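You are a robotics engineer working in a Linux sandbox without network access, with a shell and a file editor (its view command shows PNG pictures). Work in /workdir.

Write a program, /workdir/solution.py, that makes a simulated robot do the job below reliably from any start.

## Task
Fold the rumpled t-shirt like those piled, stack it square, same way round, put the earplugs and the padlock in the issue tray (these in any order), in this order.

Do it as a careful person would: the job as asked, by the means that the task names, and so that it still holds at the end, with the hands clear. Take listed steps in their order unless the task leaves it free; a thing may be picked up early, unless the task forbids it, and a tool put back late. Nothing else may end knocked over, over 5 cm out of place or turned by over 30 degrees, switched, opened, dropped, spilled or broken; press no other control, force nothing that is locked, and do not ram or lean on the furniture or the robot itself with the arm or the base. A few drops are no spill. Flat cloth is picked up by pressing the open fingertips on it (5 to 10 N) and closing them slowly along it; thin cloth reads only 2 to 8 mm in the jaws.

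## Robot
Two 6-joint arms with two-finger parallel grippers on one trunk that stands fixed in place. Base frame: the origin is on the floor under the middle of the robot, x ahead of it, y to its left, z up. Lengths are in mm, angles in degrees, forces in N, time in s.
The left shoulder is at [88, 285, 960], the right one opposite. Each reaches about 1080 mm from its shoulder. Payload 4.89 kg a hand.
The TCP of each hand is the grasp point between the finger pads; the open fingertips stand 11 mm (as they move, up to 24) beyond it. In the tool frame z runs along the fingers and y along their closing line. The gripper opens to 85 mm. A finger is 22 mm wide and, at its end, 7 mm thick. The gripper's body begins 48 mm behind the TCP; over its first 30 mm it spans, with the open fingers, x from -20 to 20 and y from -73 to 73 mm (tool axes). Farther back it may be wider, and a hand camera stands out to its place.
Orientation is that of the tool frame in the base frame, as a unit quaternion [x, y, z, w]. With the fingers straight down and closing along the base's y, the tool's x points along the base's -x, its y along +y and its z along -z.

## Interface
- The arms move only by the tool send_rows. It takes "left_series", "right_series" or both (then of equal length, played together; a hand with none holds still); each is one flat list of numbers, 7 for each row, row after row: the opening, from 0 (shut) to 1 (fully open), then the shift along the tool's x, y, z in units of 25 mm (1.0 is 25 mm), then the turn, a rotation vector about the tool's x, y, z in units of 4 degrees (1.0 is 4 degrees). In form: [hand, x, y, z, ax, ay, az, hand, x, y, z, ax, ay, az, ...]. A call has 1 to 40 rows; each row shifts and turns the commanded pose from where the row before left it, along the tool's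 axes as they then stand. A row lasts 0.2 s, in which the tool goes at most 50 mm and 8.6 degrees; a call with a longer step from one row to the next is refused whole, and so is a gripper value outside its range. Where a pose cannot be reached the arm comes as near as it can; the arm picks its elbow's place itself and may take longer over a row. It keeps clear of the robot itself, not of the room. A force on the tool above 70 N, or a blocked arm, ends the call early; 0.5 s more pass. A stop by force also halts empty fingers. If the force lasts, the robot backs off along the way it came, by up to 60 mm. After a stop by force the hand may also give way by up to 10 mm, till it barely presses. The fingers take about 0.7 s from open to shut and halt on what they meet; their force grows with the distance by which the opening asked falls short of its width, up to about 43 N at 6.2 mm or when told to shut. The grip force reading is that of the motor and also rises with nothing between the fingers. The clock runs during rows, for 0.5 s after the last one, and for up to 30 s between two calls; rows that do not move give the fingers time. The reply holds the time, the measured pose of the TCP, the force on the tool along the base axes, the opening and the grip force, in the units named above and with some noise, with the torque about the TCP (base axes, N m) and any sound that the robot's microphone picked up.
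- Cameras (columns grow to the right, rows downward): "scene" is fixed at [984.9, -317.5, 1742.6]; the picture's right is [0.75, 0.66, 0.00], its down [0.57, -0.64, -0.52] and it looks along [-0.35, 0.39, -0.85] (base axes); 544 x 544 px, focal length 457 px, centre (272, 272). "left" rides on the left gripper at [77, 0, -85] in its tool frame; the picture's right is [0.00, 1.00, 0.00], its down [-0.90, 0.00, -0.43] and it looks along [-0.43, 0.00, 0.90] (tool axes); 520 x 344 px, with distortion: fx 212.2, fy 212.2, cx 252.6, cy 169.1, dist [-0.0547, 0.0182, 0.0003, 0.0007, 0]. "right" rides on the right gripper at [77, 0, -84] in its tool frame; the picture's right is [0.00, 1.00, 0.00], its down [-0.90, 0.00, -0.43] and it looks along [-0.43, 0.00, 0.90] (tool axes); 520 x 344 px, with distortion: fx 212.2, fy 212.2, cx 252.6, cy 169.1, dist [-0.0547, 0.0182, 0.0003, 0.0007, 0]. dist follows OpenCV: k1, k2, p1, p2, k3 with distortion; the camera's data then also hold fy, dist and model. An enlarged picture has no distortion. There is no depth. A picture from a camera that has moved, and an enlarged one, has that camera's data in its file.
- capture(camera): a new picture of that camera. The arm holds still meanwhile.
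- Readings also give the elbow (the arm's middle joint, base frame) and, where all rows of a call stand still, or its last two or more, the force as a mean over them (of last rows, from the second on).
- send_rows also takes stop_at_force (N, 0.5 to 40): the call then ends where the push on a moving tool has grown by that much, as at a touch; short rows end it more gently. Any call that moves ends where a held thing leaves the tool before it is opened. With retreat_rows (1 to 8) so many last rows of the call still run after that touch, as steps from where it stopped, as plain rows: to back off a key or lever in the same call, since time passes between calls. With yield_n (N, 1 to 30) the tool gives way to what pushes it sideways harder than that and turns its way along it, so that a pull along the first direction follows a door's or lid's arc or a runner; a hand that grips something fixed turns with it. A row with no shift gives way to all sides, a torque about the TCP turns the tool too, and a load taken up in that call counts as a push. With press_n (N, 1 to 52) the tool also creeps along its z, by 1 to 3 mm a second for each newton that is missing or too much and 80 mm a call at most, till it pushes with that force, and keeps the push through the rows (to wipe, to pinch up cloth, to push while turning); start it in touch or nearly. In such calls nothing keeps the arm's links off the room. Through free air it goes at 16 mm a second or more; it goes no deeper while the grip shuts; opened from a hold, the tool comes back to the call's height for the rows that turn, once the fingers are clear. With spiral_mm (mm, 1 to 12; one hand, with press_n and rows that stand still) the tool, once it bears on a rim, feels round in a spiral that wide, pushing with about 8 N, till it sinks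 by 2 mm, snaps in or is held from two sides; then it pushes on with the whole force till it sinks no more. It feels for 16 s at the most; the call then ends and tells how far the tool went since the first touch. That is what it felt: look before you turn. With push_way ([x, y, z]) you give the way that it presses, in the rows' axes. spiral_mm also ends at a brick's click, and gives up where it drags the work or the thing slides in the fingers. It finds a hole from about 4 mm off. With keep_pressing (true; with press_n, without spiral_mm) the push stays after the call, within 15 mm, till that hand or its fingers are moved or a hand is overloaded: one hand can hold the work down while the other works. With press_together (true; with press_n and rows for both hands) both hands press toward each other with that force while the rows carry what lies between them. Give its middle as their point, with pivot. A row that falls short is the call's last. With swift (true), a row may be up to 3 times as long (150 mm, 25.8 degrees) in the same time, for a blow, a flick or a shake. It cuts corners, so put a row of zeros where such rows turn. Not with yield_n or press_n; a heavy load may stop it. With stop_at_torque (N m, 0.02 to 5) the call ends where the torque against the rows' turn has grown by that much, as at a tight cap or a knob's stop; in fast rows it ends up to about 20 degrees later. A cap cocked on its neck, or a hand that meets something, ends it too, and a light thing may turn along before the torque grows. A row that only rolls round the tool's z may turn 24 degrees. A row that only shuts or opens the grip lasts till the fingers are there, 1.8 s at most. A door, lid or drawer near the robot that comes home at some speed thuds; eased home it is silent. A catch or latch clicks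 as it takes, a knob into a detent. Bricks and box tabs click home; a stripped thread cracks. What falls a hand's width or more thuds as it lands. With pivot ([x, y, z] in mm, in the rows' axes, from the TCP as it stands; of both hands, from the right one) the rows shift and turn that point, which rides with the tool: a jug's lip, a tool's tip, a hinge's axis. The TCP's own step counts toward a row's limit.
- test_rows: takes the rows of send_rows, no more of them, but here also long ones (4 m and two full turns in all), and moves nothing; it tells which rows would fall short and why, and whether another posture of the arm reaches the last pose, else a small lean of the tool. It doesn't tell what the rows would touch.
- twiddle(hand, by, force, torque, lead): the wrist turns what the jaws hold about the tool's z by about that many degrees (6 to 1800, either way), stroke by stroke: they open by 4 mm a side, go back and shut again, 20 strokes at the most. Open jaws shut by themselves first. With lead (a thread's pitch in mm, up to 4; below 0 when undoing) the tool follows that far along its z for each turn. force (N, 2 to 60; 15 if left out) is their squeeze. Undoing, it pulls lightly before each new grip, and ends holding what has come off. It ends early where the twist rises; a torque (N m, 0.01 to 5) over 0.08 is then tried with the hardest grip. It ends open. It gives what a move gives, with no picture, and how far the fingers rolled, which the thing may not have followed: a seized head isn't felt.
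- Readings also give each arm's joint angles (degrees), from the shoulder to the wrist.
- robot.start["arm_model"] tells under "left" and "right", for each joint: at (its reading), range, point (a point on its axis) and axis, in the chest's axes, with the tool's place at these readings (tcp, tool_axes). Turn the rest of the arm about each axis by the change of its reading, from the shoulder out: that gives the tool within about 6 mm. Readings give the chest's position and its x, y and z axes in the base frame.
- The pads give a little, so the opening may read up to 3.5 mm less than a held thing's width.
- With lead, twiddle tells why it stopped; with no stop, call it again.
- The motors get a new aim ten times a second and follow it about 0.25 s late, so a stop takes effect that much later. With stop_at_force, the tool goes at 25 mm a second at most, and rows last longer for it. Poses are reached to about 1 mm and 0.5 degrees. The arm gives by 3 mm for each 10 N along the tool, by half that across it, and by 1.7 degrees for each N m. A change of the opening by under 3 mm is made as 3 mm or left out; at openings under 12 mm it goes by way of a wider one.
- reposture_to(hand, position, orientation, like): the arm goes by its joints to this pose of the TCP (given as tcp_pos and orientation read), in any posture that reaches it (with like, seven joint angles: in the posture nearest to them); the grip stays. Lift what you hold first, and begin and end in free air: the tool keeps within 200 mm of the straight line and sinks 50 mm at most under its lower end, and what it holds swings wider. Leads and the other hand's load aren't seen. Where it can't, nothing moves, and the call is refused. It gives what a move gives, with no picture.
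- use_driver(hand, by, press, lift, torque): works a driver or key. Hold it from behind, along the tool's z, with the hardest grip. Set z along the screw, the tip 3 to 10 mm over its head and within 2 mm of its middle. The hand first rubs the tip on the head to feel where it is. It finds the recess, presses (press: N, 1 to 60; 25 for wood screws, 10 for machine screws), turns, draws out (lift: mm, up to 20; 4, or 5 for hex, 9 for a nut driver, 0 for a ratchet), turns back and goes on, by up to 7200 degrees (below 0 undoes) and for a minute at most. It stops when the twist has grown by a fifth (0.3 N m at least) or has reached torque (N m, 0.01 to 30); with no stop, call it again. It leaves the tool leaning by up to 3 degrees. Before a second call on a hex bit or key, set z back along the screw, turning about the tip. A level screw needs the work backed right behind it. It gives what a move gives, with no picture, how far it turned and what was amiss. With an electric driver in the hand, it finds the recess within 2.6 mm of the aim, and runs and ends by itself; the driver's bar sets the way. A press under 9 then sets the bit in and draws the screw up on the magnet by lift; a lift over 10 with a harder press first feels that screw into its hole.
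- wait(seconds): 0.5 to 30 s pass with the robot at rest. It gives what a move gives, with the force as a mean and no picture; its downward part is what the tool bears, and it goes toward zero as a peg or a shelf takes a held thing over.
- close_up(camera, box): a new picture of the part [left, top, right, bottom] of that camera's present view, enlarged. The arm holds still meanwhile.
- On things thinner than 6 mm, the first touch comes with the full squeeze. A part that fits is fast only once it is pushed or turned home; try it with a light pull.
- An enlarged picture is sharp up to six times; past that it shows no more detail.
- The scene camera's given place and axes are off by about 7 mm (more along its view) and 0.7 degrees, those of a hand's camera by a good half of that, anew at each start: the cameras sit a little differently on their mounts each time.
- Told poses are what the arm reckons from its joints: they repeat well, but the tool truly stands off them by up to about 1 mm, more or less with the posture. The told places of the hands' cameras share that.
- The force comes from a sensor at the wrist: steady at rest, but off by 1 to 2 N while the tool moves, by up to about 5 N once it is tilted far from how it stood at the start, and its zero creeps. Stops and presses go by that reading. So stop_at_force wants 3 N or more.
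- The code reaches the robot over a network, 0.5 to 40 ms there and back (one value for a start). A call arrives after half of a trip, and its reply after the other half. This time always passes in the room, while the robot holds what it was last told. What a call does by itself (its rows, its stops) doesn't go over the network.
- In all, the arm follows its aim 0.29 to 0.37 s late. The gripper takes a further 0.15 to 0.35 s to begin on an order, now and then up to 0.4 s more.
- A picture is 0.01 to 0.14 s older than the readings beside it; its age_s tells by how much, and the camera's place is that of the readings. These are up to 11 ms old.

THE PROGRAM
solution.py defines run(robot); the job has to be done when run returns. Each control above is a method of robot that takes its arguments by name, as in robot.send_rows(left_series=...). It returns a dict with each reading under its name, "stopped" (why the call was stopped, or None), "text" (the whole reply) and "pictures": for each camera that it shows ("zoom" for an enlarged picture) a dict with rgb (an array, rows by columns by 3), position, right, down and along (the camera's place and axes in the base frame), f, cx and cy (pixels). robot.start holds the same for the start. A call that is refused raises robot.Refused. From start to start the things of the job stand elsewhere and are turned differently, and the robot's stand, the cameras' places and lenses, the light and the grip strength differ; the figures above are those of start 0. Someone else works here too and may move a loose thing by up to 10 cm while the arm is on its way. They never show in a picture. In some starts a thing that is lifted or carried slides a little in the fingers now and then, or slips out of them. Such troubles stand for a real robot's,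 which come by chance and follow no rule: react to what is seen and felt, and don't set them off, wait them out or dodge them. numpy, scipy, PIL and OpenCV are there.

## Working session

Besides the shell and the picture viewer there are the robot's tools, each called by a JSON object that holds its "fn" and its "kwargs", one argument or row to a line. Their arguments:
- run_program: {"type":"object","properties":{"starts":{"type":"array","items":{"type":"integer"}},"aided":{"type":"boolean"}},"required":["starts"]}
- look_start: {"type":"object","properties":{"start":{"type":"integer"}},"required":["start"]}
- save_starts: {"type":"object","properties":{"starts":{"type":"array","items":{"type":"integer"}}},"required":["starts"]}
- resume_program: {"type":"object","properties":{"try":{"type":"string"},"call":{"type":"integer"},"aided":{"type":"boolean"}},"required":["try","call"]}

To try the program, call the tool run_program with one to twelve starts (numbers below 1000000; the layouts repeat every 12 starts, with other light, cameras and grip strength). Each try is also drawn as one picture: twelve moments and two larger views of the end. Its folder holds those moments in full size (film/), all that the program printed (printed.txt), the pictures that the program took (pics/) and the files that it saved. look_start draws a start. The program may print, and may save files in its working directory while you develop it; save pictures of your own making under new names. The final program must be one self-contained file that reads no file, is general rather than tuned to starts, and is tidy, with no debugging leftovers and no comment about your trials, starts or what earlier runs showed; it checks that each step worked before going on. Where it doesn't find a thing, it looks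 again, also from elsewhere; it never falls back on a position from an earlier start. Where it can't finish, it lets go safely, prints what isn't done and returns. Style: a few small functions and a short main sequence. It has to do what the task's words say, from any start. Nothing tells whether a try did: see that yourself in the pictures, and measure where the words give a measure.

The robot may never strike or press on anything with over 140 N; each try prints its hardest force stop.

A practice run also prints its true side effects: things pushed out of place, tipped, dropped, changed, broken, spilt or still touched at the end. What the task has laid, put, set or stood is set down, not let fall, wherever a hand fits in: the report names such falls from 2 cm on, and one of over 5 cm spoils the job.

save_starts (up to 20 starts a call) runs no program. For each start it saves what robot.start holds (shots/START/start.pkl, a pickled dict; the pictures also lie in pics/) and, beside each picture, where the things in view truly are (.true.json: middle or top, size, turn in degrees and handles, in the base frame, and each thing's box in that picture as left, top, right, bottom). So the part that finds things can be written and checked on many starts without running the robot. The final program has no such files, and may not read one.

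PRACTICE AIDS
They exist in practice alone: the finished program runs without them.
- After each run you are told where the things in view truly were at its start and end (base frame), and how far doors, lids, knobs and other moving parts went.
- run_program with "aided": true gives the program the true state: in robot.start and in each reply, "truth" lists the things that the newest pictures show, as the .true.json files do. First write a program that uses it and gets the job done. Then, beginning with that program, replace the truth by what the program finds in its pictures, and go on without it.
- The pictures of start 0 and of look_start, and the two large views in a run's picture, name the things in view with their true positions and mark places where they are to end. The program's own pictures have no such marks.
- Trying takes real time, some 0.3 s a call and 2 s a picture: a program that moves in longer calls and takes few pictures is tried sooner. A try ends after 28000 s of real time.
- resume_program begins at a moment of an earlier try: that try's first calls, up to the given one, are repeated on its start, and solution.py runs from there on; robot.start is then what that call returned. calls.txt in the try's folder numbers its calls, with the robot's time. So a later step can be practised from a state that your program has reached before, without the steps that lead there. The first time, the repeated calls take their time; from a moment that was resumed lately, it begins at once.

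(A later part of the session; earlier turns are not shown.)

View /workdir/pics/t.png

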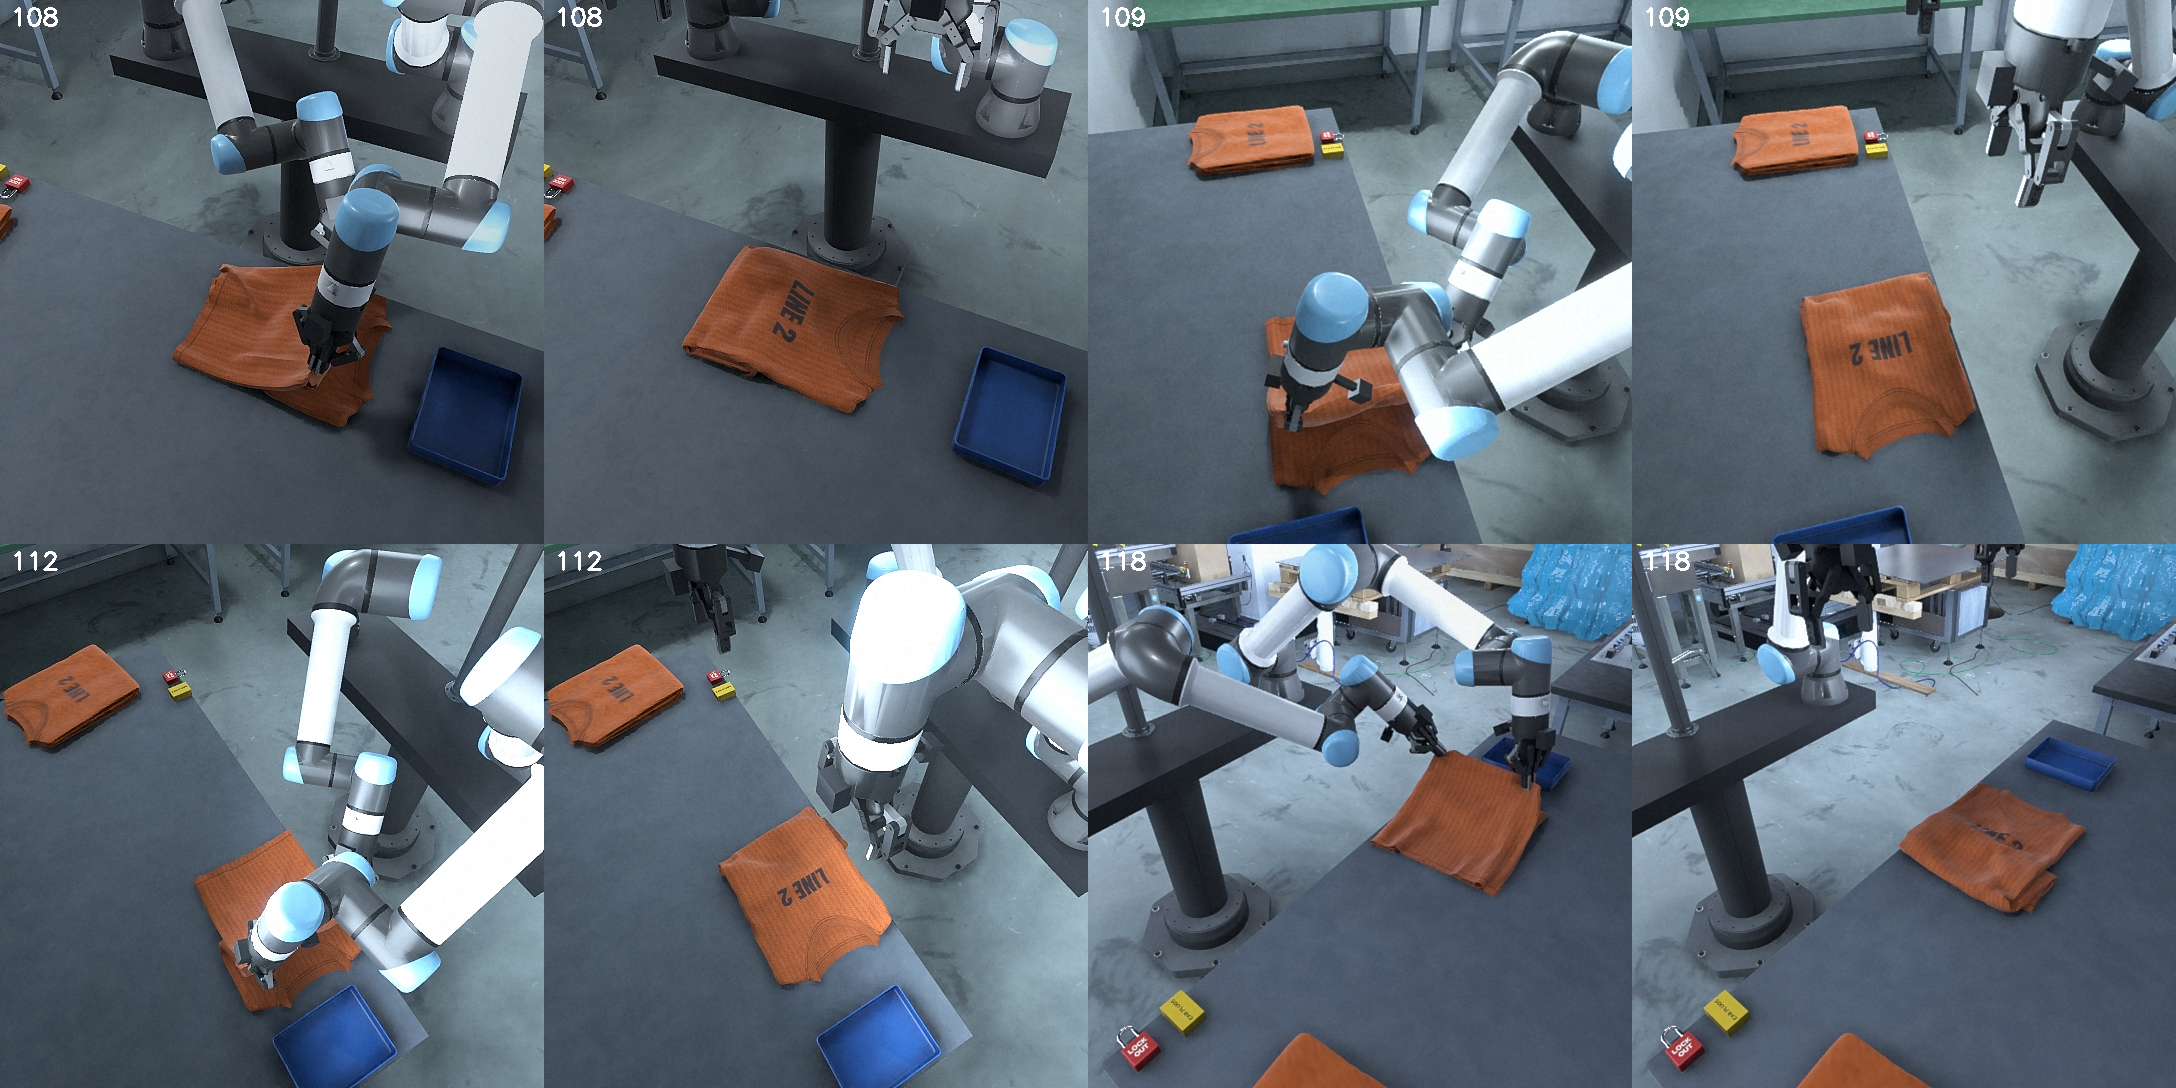

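```bash
cd /workdir; wc -l src/*; cat src/a_geo.py src/c_move.py
```

```text
   97 src/a_geo.py
  153 src/b_see.py
  173 src/c_move.py
  213 src/d_things.py
  225 src/e_shirt.py
   63 src/z_dev.py
  924 total
"""Fold a rumpled t-shirt, stack it on the pile, and put the earplugs and the padlock in the tray."""
import re
from contextlib import suppress
from typing import NamedTuple

import cv2
import numpy as np
from scipy import ndimage
from scipy.spatial.transform import Rotation as Rot

HANDS = ("left", "right")
SIDES = {"left": 1, "right": -1}
TABLE = 740.0  # height of the table top
TABLE_LENGTH = 1400
TIP = 22  # from the TCP to the tips of the shut fingers
DOWN = Rot.from_quat([0, 1, 0, 0])


class Failed(Exception):
    """A step could not be done."""


def expect(what, value, low, high):
    if not low <= value <= high:
        raise Failed(f"{what} is {value:.0f} mm, not {low:.0f} to {high:.0f}")


# ---------------------------------------------------------------- geometry

def vec(*parts):
    return np.hstack(parts).astype(float)


def size(v):
    return float(np.linalg.norm(v))


def way(degrees):
    return vec(np.cos(np.radians(degrees)), np.sin(np.radians(degrees)))


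def angle(v):
    return float(np.degrees(np.arctan2(v[1], v[0])))


def wrap(degrees, period=180):
    return (degrees + period / 2) % period - period / 2


class Box(NamedTuple):
    """A rectangle on the table; its length lies along yaw."""
    centre: np.ndarray
    yaw: float
    length: float
    width: float

    def at(self, along, across=0.0):
        return self.centre + along * way(self.yaw) + across * way(self.yaw + 90)

    def corners(self):
        return np.array([self.at(a * self.length / 2, b * self.width / 2) for a in (-1, 1) for b in (-1, 1)])

    def local(self, points):
        return (points - self.centre) @ np.array([way(self.yaw), way(self.yaw + 90)]).T


def tilting(tilt, toward):
    return Rot.from_rotvec(np.radians(np.array(tilt))[..., None] * vec(way(toward - 90), 0))


def aim(yaw=0.0, tilt=0.0, toward=None):
    """Fingers down and closing across yaw, their tips tilted toward a direction."""
    return tilting(tilt, yaw if toward is None else toward) * Rot.from_euler("z", yaw, degrees=True) * DOWN


def arm_root(hand):
    return vec(60, 420 if hand == "left" else -420, 960)


def heading(hand, point):
    return angle(point[:2] - arm_root(hand)[:2])


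def leaned(hand, point, turn, toward=None):
    """The turn, tilted just as far as the arm needs to reach the point."""
    turns = tilting(np.arange(86.0), heading(hand, point) if toward is None else toward) * turn
    fingers = turns.apply([0, 0, 1])
    wrist = point - 242 * fingers - arm_root(hand)
    swing = np.arctan2(wrist[:, 1], wrist[:, 0])
    swing += np.sign(arm_root(hand)[1]) * np.arcsin(134 / np.hypot(wrist[:, 0], wrist[:, 1]))
    normal = np.stack([-np.sin(swing), np.cos(swing), 0 * swing], 1)
    link = np.cross(fingers, normal)
    wrist -= 100 * link / np.linalg.norm(link, axis=1, keepdims=True)
    stretch = np.sqrt((wrist ** 2).sum(1) - (wrist * normal).sum(1) ** 2)
    return turns[int(np.argmin(np.maximum(stretch, 795)))]


# ---------------------------------------------------------------- moving

class Pose(NamedTuple):
    """What is left out stays as it is."""
    point: np.ndarray = None
    turn: Rot = None
    opening: float = None


def between(a, b, share):
    turn = a.turn * Rot.from_rotvec((a.turn.inv() * b.turn).as_rotvec() * share)
    return Pose(a.point + (b.point - a.point) * share, turn, a.opening + (b.opening - a.opening) * share)


def resampled(paths, step):
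    """The hands' paths cut into rows of at most step mm, in time with each other."""
    rows = {hand: path[:1] for hand, path in paths.items()}
    for leg in zip(*(zip(path, path[1:]) for path in paths.values())):
        count = max(max(size(b.point - a.point) / step, np.degrees((a.turn.inv() * b.turn).magnitude()) / 8.4, 1) for a, b in leg)
        count = int(np.ceil(count - 1e-6))
        for hand, (a, b) in zip(paths, leg):
            rows[hand] += [between(a, b, i / count) for i in range(1, count + 1)]
    return rows


def smoothed(path, span):
    path = path[:1] * (span - 1) + path + path[-1:] * (span - 1)
    windows = (zip(*path[i:i + span]) for i in range(len(path) - span + 1))
    return [Pose(np.mean(points, 0), Rot.concatenate(turns).mean(), openings[-1]) for points, turns, openings in windows]


class Arms:
    """Moves the hands through poses in the base frame."""

    def __init__(self, robot):
        self.robot, self.reply = robot, robot.start
        self.pose = {hand: Pose(opening=min(1.0, self.width(hand) / 85)) for hand in HANDS}
        self.wanted = {}  # each hand's turn before it was leaned for reach
        self.sync(HANDS)

    def width(self, hand):
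        return self.reply[hand + "_gripper_width"]

    def at(self, hand):
        return self.pose[hand].point

    def tip(self, hand):
        return self.at(hand) + self.pose[hand].turn.apply([0, 0, TIP])

    def sync(self, hands):
        for hand in hands:
            self.wanted[hand] = Rot.from_quat(self.reply[hand + "_orientation"])
            self.pose[hand] = Pose(vec(self.reply[hand + "_tcp_pos"]), self.wanted[hand], self.pose[hand].opening)

    def play(self, paths, **options):
        """Sends the poses as rows; tells whether a touch that was asked for ended them."""
        for first in range(0, max(map(len, paths.values())), 40):
            series = {}
            for hand, path in paths.items():
                rows = []
                for pose in path[first:first + 40]:
                    back = self.pose[hand].turn.inv()
                    rows += [pose.opening, *back.apply(pose.point - self.at(hand)) / 25, *(back * pose.turn).as_rotvec(degrees=True) / 4]
                    self.pose[hand] = pose
                series[hand + "_series"] = [float(number) for number in rows]
            self.reply = self.robot.send_rows(**series, **options)
            note_reply(self.reply, options)  #dev
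            stopped = self.reply["stopped"]
            short = max(size(self.at(hand) - self.reply[hand + "_tcp_pos"]) for hand in paths) > 18
            if stopped or short or "press_n" in options:
                self.sync(paths)
            if stopped and "left the tool" in stopped and all(self.pose[hand].opening for hand in paths):
                done = first + int(re.search(r"row (\d+)", stopped)[1]) - 1
                rest = resampled({hand: [self.pose[hand]] + path[done:] for hand, path in paths.items()}, 49)
                return self.play(rest, **options)  # open fingers only came off something they rested on
            if stopped and "stop_at_force" in options:
                return True
            if stopped or (short and "press_n" not in options):
                raise Failed(stopped or "a pose is out of reach")
        return False

    def go(self, step=48, smooth=1, tips=False, **options):
        """Takes left= and right=, a pose or a list of them, of the TCP or else the fingertips; step is the mm to a row."""
        paths, offset = {}, vec(0, 0, TIP * tips)
        for hand in [hand for hand in HANDS if hand in options]:
            goals = options.pop(hand)
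            path = [Pose(self.tip(hand) if tips else self.at(hand), self.wanted[hand], self.pose[hand].opening)]
            for goal in goals if isinstance(goals, list) else [goals]:
                path.append(Pose(*(old if new is None else new for old, new in zip(path[-1], goal))))
            paths[hand], self.wanted[hand] = path, path[-1].turn
        for hand, path in resampled(paths, step).items():
            rows = [row._replace(turn=leaned(hand, row.point + offset, row.turn)) for row in smoothed(path, smooth)[1:]]
            paths[hand] = [self.pose[hand]] + [row._replace(point=row.point - row.turn.apply(offset)) for row in rows]
        return self.play({hand: path[1:] for hand, path in resampled(paths, 49).items()}, **options)

    def shift(self, step=48, **options):
        """Like go, but left= and right= are shifts from where the hands are."""
        return self.go(step, **{key: Pose(self.at(key) + value) if key in HANDS else value for key, value in options.items()})

    def lower(self, hand, z, force=4):
        """Lowers the hand to z; tells whether it touched something on the way."""
        return self.go(5, stop_at_force=force, **{hand: Pose(vec(self.at(hand)[:2], z))})

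    def release(self, hands=HANDS, opening=0.4, rise=70):
        self.go(**{hand: Pose(opening=opening) for hand in hands})
        self.shift(25, **{hand: vec(0, 0, rise) for hand in hands})

    def capture(self, hand):
        reply = self.robot.capture(camera=hand)
        note_reply(reply)  #dev
        return reply["pictures"][hand]

    def look(self, left=330, right=-330):
        """Pictures of the table from above, taken at these y."""
        places = {"left": left, "right": right}
        clear = {hand: np.maximum(self.at(hand), (0, least, TABLE + 150)) for hand, least in zip(HANDS, (-150, -900))}
        self.go(**{hand: [Pose(clear[hand]), Pose(vec(690, y, TABLE + 515), aim(0, 5), 1)] for hand, y in places.items()})
        self.sync(HANDS)
        return [self.capture(hand) for hand in HANDS]

    def search(self, find, what, left=330, right=-330):
        """Looks, from other places too, until find gives something."""
        for aside in (0, 120, -120):
            found = find(self.look(left + aside, right + aside))
            if found is not None:
                return found
        raise Failed(f"{what} cannot be seen")

    def pinch(self, spots, opening=0.5, slide=(0, 0), above=24, again=3, least=1.7, tries=2):
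        """Presses the open fingertips on the cloth and shuts them; spots gives each hand a place, a yaw and a tilt."""
        turns = {hand: leaned(hand, vec(place, TABLE + above + TIP), aim(yaw, tilt), yaw) for hand, (place, yaw, tilt) in spots.items()}
        self.go(tips=True, **{hand: [Pose(vec(place, TABLE + z), turns[hand], opening) for z in (110, above)] for hand, (place, *_) in spots.items()})
        for hand in spots:
            self.lower(hand, TABLE + 8)
        note(self, "touch")  #dev
        shares = [(1 / 3, opening), (2 / 3, opening), (1, opening)] * bool(np.any(slide)) + [(1, 0)]
        self.play({hand: [Pose(self.at(hand) + share * vec(slide, 0), self.pose[hand].turn, wide) for share, wide in shares]
                   for hand in spots}, press_n=7)
        note(self, "shut")  #dev
        for _ in range(again):  # fingers that halted early on the cloth shut fully the next time
            slack = [hand for hand in spots if self.reply[hand + "_gripper_force"] < 13]
            if slack:
                self.play({hand: [self.pose[hand]._replace(opening=wide) for wide in (0.12, 0)] for hand in slack})
                note(self, "again")  #dev
        thin = {hand: (self.tip(hand)[:2], *spot[1:]) for hand, spot in spots.items() if self.width(hand) < least}
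        if thin and tries:  # the fingers missed the lower layers
            self.release(thin, opening + 0.15, 20)
            self.pinch(thin, opening + 0.15, above=above, again=again, least=least, tries=tries - 1)
        self.check_hold(spots)

    def drag(self, places, shift, top, force):
        """Presses the open fingertips on what lies at that height and draws it along."""
        self.go(**{hand: [Pose(vec(place, top + 120), aim(), 1), Pose(vec(place, top + 35))] for hand, place in places.items()})
        if not all(self.lower(hand, top - 5) for hand in places):
            raise Failed("there is nothing under the fingers")
        count = int(size(shift) / 16) + 1
        self.play({hand: [self.pose[hand]._replace(point=self.at(hand) + vec(shift, 0) * max(i, 0) / count) for i in range(-2, count + 1)]
                   for hand in places}, press_n=force)
        note(self, "dragged")  #dev

    def check_hold(self, hands=HANDS, least=1.0):
        for hand in hands:
            if self.width(hand) < least:
                raise Failed(f"the {hand} hand holds nothing")

    def stretch(self, most=44):
        """Pulls the cloth between the hands taut, each hand going so far at most; returns its length."""
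        out = self.at("left") - self.at("right")
        out /= size(out)
        self.shift(4, left=most * out, right=-most * out, stop_at_force=4)
        note(self, "taut")  #dev
        self.check_hold()
        return size(self.at("left") - self.at("right"))
```

```bash
cd /workdir; cat src/e_shirt.py
```

```text
# ---------------------------------------------------------------- the shirt

CLOTH = TABLE + 4  # height of fingertips that rest on the cloth
COLLAR = 415  # y of the collar while the shirt is folded
WIDTH = 271  # between the two long folds


def clear_table(bench):
    """Makes room for the spread shirt."""
    park_items(bench)
    if bench.tray.corners()[:, 1].min() < bench.hem + 660:
        slide_tray(bench, bench.tray._replace(centre=vec(bench.tray.centre[0], bench.hem + 755), yaw=0))
    too_far = bench.pile.corners()[:, 1].max() - max(bench.end + 235, bench.hem - 260)
    if too_far > 18:
        drag_pile(bench, bench.pile.centre - vec(0, too_far))


def pick_up(bench):
    """Takes the heap by a shoulder, then by the hem's corner on that side, and lets it hang between the hands."""
    arms = bench.arms
    heap = long_axis(bench.shirt(TABLE + 22, 330, -200))
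    note(arms, f"heap {heap}")  #dev
    arms.pinch({"left": (heap.at(195, -70), heap.yaw, 0)}, 0.55, above=38)
    arms.go(35, left=[Pose(vec(heap.at(196, -84), TABLE + 147)), Pose(vec(heap.at(249, -119), TABLE + 260), aim(heap.yaw))])
    arms.check_hold(["left"])
    corner = heap.at(113, 126)
    yaw = heading("right", corner)
    arms.go(right=Pose(vec(corner + vec(20, -20), TABLE + 160), aim(yaw)))
    cloth = coloured(mosaic([arms.capture("right")], TABLE + 3), "orange")
    points = GRID[ndimage.binary_opening(cloth, iterations=2) & (np.linalg.norm(GRID - corner, axis=2) < 120)]
    if not len(points):
        raise Failed("the hem's corner cannot be seen")
    corner = points[np.argmax(points @ way(heap.yaw + 50))]
    note(arms, f"corner ({corner} local {heap.local(corner)})"); truth('lifted')  #dev
    arms.pinch({"right": (heap._replace(centre=corner).at(-12, -21), yaw, 0)}, 0.45)
    arms.shift(35, right=vec(0, 0, 100))
    line = Box(heap.at(-100, -25), heap.yaw + 10, 0, 0)
    arms.go(40, 6, **{hand: Pose(vec(line.at(258 * side), TABLE + 600), aim(line.yaw - 90, 45)) for hand, side in SIDES.items()})
    return arms.stretch()


def spread(bench):
    """Lays the shirt face up, collar to the left, its near side hanging over the table's edge."""
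    arms, span = bench.arms, pick_up(bench)
    snap(arms); truth('hang')  #dev
    path = [(1000, 590, 60, 0), (1045, 505, 60, 0), (min(940, bench.front + 320), 420, 50, 0),
            (bench.front - 20, 105, 30, 0), (bench.front - 65, 70, 25, 0), (bench.front - 65, -15, 25, 15)]
    arms.go(32, 5, **{hand: [Pose(vec(x, y - slack * SIDES[hand], TABLE + z), aim(0, tilt)) for x, z, tilt, slack in path]
                      for hand, y in zip(HANDS, (bench.hem + span, bench.hem))})
    note(arms, "laid")  #dev
    arms.check_hold()
    arms.release(rise=140)


def unroll_shoulders(bench):
    """Where the shoulders lie rolled under, draws the shirt toward its hem, which rolls them out."""
    for enough in (645, 645, 600):
        mask = bench.shirt(right=-230)
        snap(bench.arms); truth('laid')  #dev
        seam, along = far_edge(mask, Y[mask].min() + 60, Y[mask].max() - 290)
        hem, top = ends(mask, seam + 190 * way(angle(along) + 90), along)
        note(bench.arms, f"length ({size(top - hem):.0f} {hem} {top})")  #dev
        if size(top - hem) > enough:
            return
        room, pull = Y[mask].min() - bench.pile.corners()[:, 1].max() - 15, 2 * (675 - size(top - hem))
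        back = vec(0, min(pull - room, 130) if room < 70 else 0)
        if back.any():
            bench.arms.drag({"left": top - 45 * along, "right": hem + 130 * along + vec(60, 0)}, back, TABLE + 15, 5)
        bench.arms.drag({"left": top + back - 190 * along, "right": hem + back + 75 * along + vec(60, 0)},
                        vec(0, -min(pull, room + back[1])), TABLE + 5, 5)
    raise Failed("the shoulders stay rolled under")


def pinch_line(bench, mask, point, direction, slide=0):
    """Pinches the cloth at both ends of a line that runs to the left; returns the two places."""
    low, high = ends(mask, point, direction)
    places = {"left": high - 24 * direction, "right": low + 32 * direction}
    note(bench.arms, f"line ({high} {low} {size(high - low):.0f})")  #dev
    bench.arms.pinch({hand: (place, angle(direction), 0) for hand, place in places.items()}, slide=slide * way(angle(direction) - 90))
    return places


def tuck_far_side(bench):
    """Hangs the shirt from its far fold line and lays it again, so that the far side ends underneath."""
    arms, mask = bench.arms, bench.shirt(left=280, right=-230)
    snap(arms); truth('spread')  #dev
    hem, top = Y[mask].min(), Y[mask].max()
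    hem_corner, armpit = (X[mask & (Y > y) & (Y < y + 50)].max() for y in (hem + 30, top - 330))
    low, high = vec(hem_corner - 114, hem + 30), vec(armpit - 142 + 0.7 * (armpit - hem_corner), top - 30)
    seam, along = far_edge(mask, Y[mask].min() + 60, Y[mask].max() - 290)  #dev
    note(arms, f"seam ({seam} {angle(along):.1f}) tip {X[mask].max()} armpit {armpit} corner {hem_corner}")  #dev
    places = pinch_line(bench, mask, low, way(angle(high - low)))
    ys = {"left": COLLAR, "right": COLLAR + 20 - size(places["left"] - places["right"])}
    arms.go(35, 6, **{hand: [Pose(arms.at(hand) + vec(0, 0, 60)), Pose(vec(bench.front - 70, y, TABLE + 460), aim(90))] for hand, y in ys.items()})
    ys["right"] = ys["left"] - arms.stretch()
    snap(arms); truth('hang2')  #dev
    path = [(-70, 238), (30, 88), (200, 38), (289, 14)]
    arms.go(30, 3, True, **{hand: [Pose(vec(bench.front + x, y, TABLE + z)) for x, z in path] for hand, y in ys.items()})
    note(arms, "laid2")  #dev
    arms.check_hold()
    arms.release()


def carry(arms, places, direction, path, **turns):
    """Moves both holds along a path of (mm along the direction, height); left= or right= turns that hand."""
    arms.go(25, 3, True, **{hand: [Pose(vec(places[hand] + mm * direction, CLOTH + height), turns.get(hand)) for mm, height in path] for hand in HANDS})
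    note(arms, "carried")  #dev
    arms.check_hold()


def tuck_near_side(bench):
    """Draws the near side up onto the table and lays its fold line back over it."""
    arms, mask = bench.arms, bench.shirt()
    snap(arms); truth('fold1')  #dev
    fold, along = far_edge(mask, Y[mask].min() + 60, Y[mask].max() - 80)
    note(arms, f"far fold ({fold} {angle(along):.1f})")  #dev
    away = way(angle(along) - 90)
    expect("the cloth beyond the far fold", ((GRID[mask] - fold) @ away).max(), -5, 50)
    places = pinch_line(bench, mask, fold - WIDTH * away, along, 18)
    carry(arms, places, away, [(50, 53), (202, 196)])
    gain = arms.stretch(21) - size(places["left"] - places["right"])
    places = {hand: place + SIDES[hand] * gain / 2 * along for hand, place in places.items()}
    carry(arms, places, away, [(30, 43), (-4, 14), (6, 9)])
    arms.release()


def pinch_across(arms, cloth, along, far_hand, slide=0, least=2.8):
    """Pinches all layers inside both sides of the folded cloth, so far along from its middle; returns the two places."""
    places = {hand: cloth.at(along, (cloth.width / 2 - 30) * (-1 if hand == far_hand else 1)) for hand in HANDS}
    arms.pinch({hand: (places[hand], cloth.yaw - 90 - 20 * SIDES[hand], 15 if hand == far_hand else 35) for hand in HANDS},
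               slide=slide * way(cloth.yaw), above=42, again=1, least=least)
    return places


def tuck_lower_half(bench):
    """Lifts the strip at its cross fold and lays it back over the lower half."""
    arms, mask = bench.arms, bench.shirt(TABLE + 8)
    snap(arms); truth('fold2')  #dev
    strip = bench.folded = strip_of(mask)
    note(arms, f"strip {strip}")  #dev
    expect("the width with both sides folded in", strip.width, 235, 320)
    expect("the shirt's length", strip.length, 590, 730)
    places = pinch_across(arms, strip, strip.length / 2 - 366, "left", 18)
    carry(arms, places, way(strip.yaw), [(50, 53), (105, 105), (280, 105)], right=tilting(20, strip.yaw) * arms.pose["right"].turn)
    snap(arms); truth('hang3')  #dev
    carry(arms, places, way(strip.yaw), [(63, 105), (10, 45), (-40, 18)])
    arms.release()


def fetch_pile(bench):
    """Brings the pile up to the fold of the shirt, turned the same way."""
    mask = bench.shirt(TABLE + 12, 330, -100)
    snap(bench.arms, 'left', (60, 0, 400, 300)); snap(bench.arms); truth('packet')  #dev
    packet = bench.folded = spanning(mask, bench.folded)
    note(bench.arms, f"packet {packet}")  #dev
    expect("the folded shirt's length", packet.length, 325, 420)
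    drag_pile(bench, vec(bench.front + 295, Y[mask].min() - 100 - bench.pile.width / 2))
    truth('staged', 'pile', 'pile0')  #dev
    goal = bench.pile._replace(centre=packet.at(-packet.length / 2 - 26 - bench.pile.length / 2), yaw=packet.yaw)
    turn_pile(bench, goal._replace(centre=goal.at(0, -2), yaw=goal.yaw - 2))  # it turns a little farther than the hands
    seen = bench.see_pile(packet.local(GRID)[..., 0] < -packet.length / 2 - 5)
    truth('turned', 'pile', 'pile0'); note(bench.arms, f"goal {goal}")  #dev
    if size(seen.centre - goal.centre) < 18 and abs(seen.yaw - goal.yaw) < 6:
        bench.pile = goal  # the hands place it more exactly than the camera sees it


def stack(bench):
    """Draws the folded shirt onto the pile, fold first."""
    arms, packet, pile = bench.arms, bench.folded, bench.pile
    places = pinch_across(arms, packet, 18 - packet.length / 2, "right", least=1.7)
    half = size(places["left"] - places["right"]) / 2 + 2
    start = packet._replace(centre=(places["left"] + places["right"]) / 2)
    path = [(start, -10, 58), (pile, pile.length / 2 - 60, 72), (pile, 65 - pile.length / 2, 72), (pile, 13 - pile.length / 2, 59)]
    turns = {"left": tilting(20, -90) * arms.pose["left"].turn, "right": aim(packet.yaw - 70, 15)}
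    arms.go(18, 3, True, **{hand: [Pose(vec(box.at(along, side * half), CLOTH + height), turns[hand]) for box, along, height in path]
                            for hand, side in SIDES.items()})
    note(arms, "slid")  #dev
    arms.check_hold()
    arms.release()
    bench.pile_edge = TABLE + 50


def check_stack(bench):
    """Makes sure that the shirt covers the pile and no more."""
    pile, seen = bench.pile, bench.see_pile()
    bench.pile = pile
    snap(bench.arms, 'right', (90, 0, 430, 344)); truth('stacked', 'shirt', 'pile', 'pile0')  #dev
    expect("the stack's length", seen.length, pile.length - 25, pile.length + 50)
    expect("the stack's width", seen.width, pile.width - 25, pile.width + 50)


def return_pile(bench):
    """Turns the pile back as near its place as both hands reach and pushes it the rest of the way."""
    home = bench.pile_home._replace(centre=np.maximum(bench.pile_home.centre, (bench.front + 290, -np.inf)))
    if abs(bench.pile.yaw - home.yaw) > 20:
        turn_pile(bench, home._replace(centre=np.minimum(home.at(0, max(0, -250 - home.centre[1])), (965, np.inf))))
    push_pile(bench, home.centre)
    snap(bench.arms, 'right', (90, 0, 430, 344)); truth('home', 'shirt', 'pile', 'pile0')  #dev


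def clear_hands(bench):
    bench.arms.look()


# ---------------------------------------------------------------- the job

def run(robot):
    try:
        bench = Bench(Arms(robot))
    except Failed as trouble:
        print(f"Nothing is done: {trouble}")
        return
    note(bench.arms, f"bench ({bench.front} {bench.end} {bench.hem}) {bench.pile}")  #dev
    parts = {"folding and stacking the shirt": (clear_table, spread, unroll_shoulders, tuck_far_side, tuck_near_side,
                                                tuck_lower_half, park_items, fetch_pile, stack, check_stack),
             "putting the pile back": (return_pile,),
             "putting the earplugs and the padlock in the tray": (fill_tray,),
             "taking the hands clear": (clear_hands,)}
    for part, steps in parts.items():
        try:
            for step in steps:
                note(bench.arms, f"== ({step.__name__})")  #dev
                tried(2, step, bench)
        except (Failed, robot.Refused) as trouble:
            print(f"Not done: {part}: {trouble}")
```

```bash
cd /workdir; cat src/d_things.py src/z_dev.py; cat build.sh
```

```text
# ---------------------------------------------------------------- the rigid things

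ITEMS = {"earplugs": "yellow", "padlock": "red"}
PILE_HEIGHT = 39
SIDE_GRIP = 28  # from the pile's middle toward its lower end


def tried(times, step, bench, *arguments):
    """Does the step again where it fails, letting go in between."""
    for left in reversed(range(times)):
        try:
            return step(bench, *arguments)
        except Failed as trouble:
            note(bench.arms, f"FAILED {step.__name__}: {trouble}")  #dev
            let_go(bench)
            if not left:
                raise


def let_go(bench):
    """Sets what the hands hold down on the table, opens them and lifts them clear."""
    arms = bench.arms
    holding = [hand for hand in HANDS if not arms.pose[hand].opening and arms.width(hand) > 1]
    places = {hand: vec(max(arms.at(hand)[0], bench.front + 200), arms.at(hand)[1]) for hand in holding}
    if holding:
        with suppress(Failed):
            arms.go(30, **{hand: [Pose(vec(place, z)) for z in (max(arms.at(hand)[2], TABLE + 90), TABLE + 90)]
                           for hand, place in places.items()})
            for hand in holding:
                arms.lower(hand, TABLE + 30)
    arms.go(**{hand: Pose(opening=min(1, max(arms.pose[hand].opening, arms.width(hand) / 85 + 0.2, 0.4))) for hand in HANDS})
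    arms.go(25, **{hand: Pose(vec(arms.at(hand)[:2], max(arms.at(hand)[2], TABLE + 120))) for hand in HANDS})


class Bench:
    """The table, where the pile and the tray belong, and where the work is done."""

    def __init__(self, arms):
        self.arms = arms
        self.pile = self.pile_home = arms.search(find_pile, "the pile")
        self.front, self.end = find_table(arms.look(), arms.robot.start["pictures"]["scene"], self.pile)
        self.tray = self.tray_home = arms.search(find_tray, "the tray", 470)
        self.hem = float(np.clip(self.end + 520, -190, -160))  # y at which the shirt's hem is first laid
        self.folded = None  # outline of the shirt once both sides are folded in
        self.pile_edge = TABLE + 24  # height at which the pile shows its outline
        self.top = (X > self.front - 10) & (X < 1300) & (Y > self.end - 130) & (Y < self.end + TABLE_LENGTH + 30)

    def see_tray(self):
        self.tray = self.arms.search(find_tray, "the tray", np.clip(self.tray.centre[1], 10, 560))
        return self.tray

    def item(self, name):
        return self.arms.search(lambda pictures: find_item(pictures, ITEMS[name], self.top), "the " + name)

    def see_pile(self, region=True):
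        y = min(self.pile.centre[1], -60)
        self.pile = self.arms.search(lambda pictures: find_pile(pictures, self.pile, region & self.top, self.pile_edge),
                                     "the pile", 380, y)
        note(self.arms, f"pile {self.pile}")  #dev
        return self.pile

    def shirt(self, z=TABLE + 4, left=380, right=-160):
        """The mask of the cloth on the table that is not the pile."""
        along, across = np.moveaxis(abs(self.pile.local(GRID)), 2, 0)
        free = self.top & (X > self.front + 4) & ((along > self.pile.length / 2 + 20) | (across > self.pile.width / 2 + 14))
        return self.arms.search(lambda pictures: next(iter(blobs(coloured(mosaic(pictures, z), "orange") & free, 30000)), None),
                                "the shirt", left, right)


def slide_tray(bench, goal, near=18):
    """Takes the tray by its left wall and slides it to the goal."""
    arms = bench.arms
    for _ in range(3):
        tray = bench.see_tray()
        note(arms, f"tray {tray} goal {goal}")  #dev
        if size(tray.centre - goal.centre) < near and abs(tray.yaw - goal.yaw) < near / 2:
            return tray
        wall = min(tray.width, bench.tray_home.width) / 2 - 5
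        arms.go(left=[Pose(vec(tray.at(0, wall), TABLE + 150), aim(tray.yaw), 0.45), Pose(vec(tray.at(0, wall), TABLE + 68))])
        if not arms.lower("left", TABLE + 37):
            arms.go(left=Pose(opening=0))
            note(arms, "tray gripped")  #dev
            arms.go(28, 3, left=Pose(vec(goal.at(0, wall), TABLE + 38), aim(goal.yaw)))
            bench.tray = goal
        arms.release(["left"], 0.35)
    raise Failed("the tray does not go to its place")


def move_item(bench, name, goal, yaw, floor=TABLE):
    """Carries the item low over the table and sets it down with its length along yaw."""
    arms, item = bench.arms, bench.item(name)
    for height in (190, 130, 130, 130):
        turn = 60 + wrap(item.yaw - 60)
        arms.go(right=Pose(vec(item.centre, TABLE + height), aim(turn), 0.75))
        seen = find_item([arms.capture("right")], ITEMS[name], bench.top)
        note(arms, f"{name} {item} seen {seen}")  #dev
        settled = seen is not None and height < 190 and size(seen.centre - item.centre) < 8 and abs(wrap(seen.yaw - item.yaw)) < 15
        item = seen or bench.item(name)
        if settled:
            break
    turn += wrap(item.yaw - turn)
    arms.go(right=[Pose(vec(item.centre, TABLE + 100), aim(turn), 0.75), Pose(vec(item.centre, TABLE + 50))])
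    if arms.lower("right", TABLE + 27, 6):
        raise Failed(f"the fingers met something at the {name}")
    arms.go(right=Pose(opening=0))
    note(arms, "gripped")  #dev
    arms.check_hold(["right"], 15)
    arms.go(36, 2, right=[Pose(vec(item.centre, TABLE + 72)), Pose(vec(goal, TABLE + 72), aim(yaw))])
    arms.check_hold(["right"], 15)
    arms.lower("right", floor + 26)
    note(arms, "set down")  #dev
    arms.release(["right"], arms.width("right") / 85 + 0.18)


def park_items(bench):
    """Sets the items by the front edge at the right, clear of the shirt and of the pile's ways."""
    names = sorted(ITEMS, key=lambda name: bench.item(name).centre[1])
    for name, y in zip(names, (0, 74)):
        item, goal = bench.item(name), vec(bench.front + 38, max(bench.end + 44, -555) + y)
        if size(item.centre - goal) > 22 or abs(wrap(item.yaw, 90)) > 20:
            tried(4, move_item, bench, name, goal, 0)


def drag_pile(bench, goal):
    """Presses on the pile and drags it, without turning it, until its middle is at the goal."""
    arms = bench.arms
    for _ in range(3):
        pile = bench.see_pile()
        shift = goal - pile.centre
        if size(shift) < 18:
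            return
        arms.drag({"right": pile.at(min(-30, 930 - pile.centre[0]))}, shift, TABLE + PILE_HEIGHT, 10)
        bench.pile = pile._replace(centre=goal)
    raise Failed("the pile does not follow")


def turn_pile(bench, goal):
    """Holds the pile between the hands by its long sides and slides it to the goal, a Box."""
    arms, pile, half = bench.arms, bench.pile, bench.pile_home.width / 2

    def beside(box, hand, across, z=33):
        ducking = 22 * max(0, way(box.yaw)[1]) ** 2 * (hand == "left")  # keeps the left wrist from under the right arm
        point = vec(box.at(-SIDE_GRIP, SIDES[hand] * across), TABLE + z)
        return Pose(point, leaned(hand, point, tilting(ducking, -90) * aim(box.yaw - 90)), 0.3)

    arms.go(**{hand: [beside(pile, hand, half + 45, z) for z in (150, 90)] for hand in HANDS})
    if arms.go(5, stop_at_force=5, **{hand: beside(pile, hand, half + 45) for hand in HANDS}):
        raise Failed("the fingers met something beside the pile")
    arms.go(20, **{hand: beside(pile, hand, half + 15) for hand in HANDS})
    arms.play({hand: [arms.pose[hand]] * 8 for hand in HANDS}, press_n=6, press_together=True)
    note(arms, "squeezed")  #dev
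    held = size(arms.at("left") - arms.at("right")) / 2
    if abs(held - half - 5) > 20:
        raise Failed("the pile is not between the hands")
    start = (arms.at("left") + arms.at("right"))[:2] / 2 + SIDE_GRIP * way(pile.yaw)
    path = [Box(start + (share, share ** 3) * (goal.centre - start), pile.yaw + share * (goal.yaw - pile.yaw), 0, 0)
            for share in (1 - np.cos(np.linspace(0, np.pi, 35)[1:])) / 2]
    rows = resampled({hand: [arms.pose[hand]] + [beside(box, hand, held) for box in path] for hand in HANDS}, 49)
    arms.play({hand: rows[hand][1:] for hand in HANDS}, press_n=6, press_together=True)
    note(arms, "turned")  #dev
    bench.pile = pile._replace(centre=goal.centre, yaw=goal.yaw)
    arms.go(30, **{hand: [beside(goal, hand, held + 25, z) for z in (33, 120)] for hand in HANDS})


def push_pile(bench, goal):
    """Pushes the pile by its sides, first across and then along, until its middle is at the goal."""
    arms, home = bench.arms, bench.pile_home
    for _ in range(8):
        seen = bench.see_pile()
        pile = seen._replace(centre=seen.at(8))  # the raised fold of the top shirt draws the outline toward it
        along, across = pile.local(goal)
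        truth('back', 'shirt', 'pile', 'pile0')  #dev
        if abs(across) > 20 or along < -30:
            normal, depth, margin = pile.yaw + np.copysign(90, across), seen.width, seen.width - home.width
            distance = np.clip(abs(across), 60 * (along < -30), 180)
        elif along > 25:
            normal, depth, margin, distance = pile.yaw, seen.length, seen.length - home.length, along
        else:
            return
        slant = np.clip(wrap(angle(goal - pile.centre) - normal, 360), -20, 20)
        toward = way(normal + slant) / np.cos(np.radians(slant))
        start, stroke = pile.centre - (depth / 2 + 34) * toward, (distance + 23 + margin / 2) * toward
        turn = leaned("right", vec(start + stroke, TABLE + 20), leaned("right", vec(start, TABLE + 20), aim(normal, 6)))
        arms.go(right=[Pose(vec(start, TABLE + z), turn, 0.7) for z in (150, 85)])
        arms.lower("right", TABLE + 10)
        note(arms, "push touch")  #dev
        if arms.tip("right")[2] < TABLE + 34:
            arms.shift(right=vec(0, 0, 4))
            arms.shift(14, right=vec(stroke, 0))
            note(arms, "pushed")  #dev
            arms.shift(right=vec(-15 * toward, 0))
            bench.pile = pile._replace(centre=pile.centre + distance * toward)
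    raise Failed("the pile does not go back to its place")


def fill_tray(bench):
    """Brings the tray within the right hand's reach, sets both items in it and takes it back."""
    arms = bench.arms
    near = vec(bench.front + 120, max(10, bench.pile.corners()[:, 1].max() + 105))
    try:
        slide_tray(bench, bench.tray_home._replace(centre=near, yaw=0), 35)
        for name, along in zip(ITEMS, (45, -45)):
            for _ in range(4):
                tray = bench.see_tray()
                if (abs(tray.local(bench.item(name).centre)) < (tray.length / 2 - 15, tray.width / 2 - 15)).all():
                    break
                tried(4, move_item, bench, name, tray.at(along), tray.yaw + 90, TABLE + 4)
            else:
                raise Failed(f"the {name} did not stay in the tray")
    finally:
        slide_tray(bench, bench.tray_home)


import time, traceback
T0=time.time(); THINGS={}; CALLS=[0]
np.set_printoptions(precision=0,suppress=True,linewidth=200)
def log(*a):
    with open('log.txt','a') as f: print(*a,file=f)
def note_reply(rep,options={}):
    CALLS[0]+=1
    for t in rep.get('truth') or []:
        if 'centre' not in t: continue
        n=t['name']; THINGS['shirt' if 'rumpled' in n or 'own_corners' in t else ('pile' if t['centre'][2]>760 else 'pile0') if 'folded' in n else 'tray' if 'tray' in n else n]=t
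    if rep.get('stopped') and 'as was asked' not in rep['stopped']: log('  stopped:',rep['stopped'][:160])
    extra=[l[:220] for l in rep.get('text','').split('\n') if l and not l.startswith(('left_','right_','chest','time','stopped','stops so far','truth')) and 'joints allow' not in l]
    if options is not None and extra and 'pictures' in rep and not rep['pictures'] and len(extra)<6: log('  text:',extra)
def note(arms,tag):
    L=arms.reply; i=lambda v:np.round(v).astype(int).tolist()
    import re
    tag=re.sub(r'(\d\.\d)\d+',r'\1',tag.replace('array','').replace('np.float64','').replace('Box',''))
    log(f"#{CALLS[0]} t={L['time']} w={time.time()-T0:.0f} {tag}",*([] if '(' in tag else [f"| {h[0]} {i(L[h+'_tcp_pos'])} F{i(L[h+'_contact_force'])} w{L[h+'_gripper_width']} g{L[h+'_gripper_force']}" for h in HANDS]))
def truth(tag,*names):
    i=lambda v:np.round(v).astype(int).tolist()
    for n in names or ('shirt',):
        t=THINGS.get(n)
        if t is None: continue
        if n=='shirt': log('   ',tag,'own',i(t['own_corners']),'neck',i(t['neck']),'open',t['lies_open'],'top',t['top_z'],*(['corners',i(t['corners'])] if tag in ('packet','stacked','home','end') else []))
        else: log('   ',tag,n,i(t['centre']),t['yaw'])
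def snap(arms,camera='scene',box=None):
    note_reply(arms.robot.close_up(camera=camera,box=[float(b) for b in box]) if box else arms.robot.capture(camera=camera),None)
CENT={0:(859,139),1:(867,0),2:(821,0),3:(771,103),4:(777,-17),5:(726,194),6:(846,115),7:(792,136),8:(728,80),9:(886,98),10:(855,205),11:(774,-9)}
LAYOUT=[0]
def variant(*options,by=1): return options[(LAYOUT[0]//by)%len(options)]
def skeleton(hand,p,R):
    s=1 if hand=='left' else -1; root=np.array([60,420*s,960.]); f=R.apply([0,0,1]); c=np.asarray(p,float)-242*f; w=c-root
    sw=np.arctan2(w[1],w[0])+s*np.arcsin(134/np.hypot(w[0],w[1])); n=np.array([-np.sin(sw),np.cos(sw),0]); u=np.array([np.cos(sw),np.sin(sw),0])
    l=np.cross(f,n); l/=np.linalg.norm(l); w2=c-100*l; w1=w2+s*127*n
    a,b=(w1-root)@u,(w1-root)[2]; d=min(np.hypot(a,b),816.9)
    t=np.arctan2(b,a)+np.arccos((425**2+d*d-392**2)/(2*425*d)); e=root+425*(np.cos(t)*u+[0,0,np.sin(t)])
    T=lambda *v:p+R.apply(v)
    return {'upper':(root-s*138*n,e-s*138*n,60),'elbow':(e-s*138*n,e+s*10*n,60),'fore':(e-s*7*n,w1,42),'w1':(w1+s*10*n,w2,42),'w2':(w2-50*l,c,42),'hand':(c-45*f,T(0,0,-100),42),
            'body':(T(0,-35,-70),T(0,35,-70),30),'fing':(T(0,0,-50),T(0,0,10),18),'cam':(T(40,0,-110),T(77,0,-90),22)},np.hypot(a,b)
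def clearance(pl,Rl,pr,Rr):
    A,_=skeleton('left',pl,Rl); B,_=skeleton('right',pr,Rr); t=np.linspace(0,1,25)[:,None]
    best=(1e9,'')
    for i,(a,b,r) in A.items():
        P=a+t*(b-a)
        for j,(c,d,q) in B.items():
            v=d-c; k=np.clip((P-c)@v/(v@v),0,1)[:,None]; m=np.linalg.norm(P-c-k*v,axis=1).min()-r-q
            if m<best[0]: best=(m,i+'/'+j)
    return best
_play=Arms.play
def play(self,paths,**o):
    n=max(map(len,paths.values())); P={h:paths.get(h) or [self.pose[h]]*n for h in HANDS}
    c=min((clearance(l.point,l.turn,r.point,r.turn)+(tuple(np.round(l.point)),tuple(np.round(r.point))) for l,r in list(zip(P['left'],P['right']))[::-2]))
    if c[0]<35: log(f'  CLOSE {c[0]:.0f} {c[1]}',np.array(c[2]),np.array(c[3]))
    return _play(self,paths,**o)
Arms.play=play
_run=run
def run(robot):
    note_reply(robot.start,None)
    if 'shirt' in THINGS: LAYOUT[0]=min(CENT,key=lambda k:np.hypot(*(np.array(CENT[k])-THINGS['shirt']['centre'][:2])))
    log('layout',LAYOUT[0])
    try: _run(robot)
    except Exception: log(traceback.format_exc()); print('error')
    truth('end',*THINGS)
#!/bin/bash
cd /workdir; for f in src/a_geo.py src/b_see.py src/c_move.py src/d_things.py src/e_shirt.py; do python3 -c "import sys;print(open('$f').read().strip()+'\n\n')"; done > /tmp/body.py
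if [ "$1" = final ]; then grep -v '#dev$' /tmp/body.py | python3 -c "import sys;print(sys.stdin.read().strip())" > solution.py; else cat /tmp/body.py $1 src/z_dev.py > solution.py; fi
python3 -m py_compile solution.py && wc -l solution.py
```

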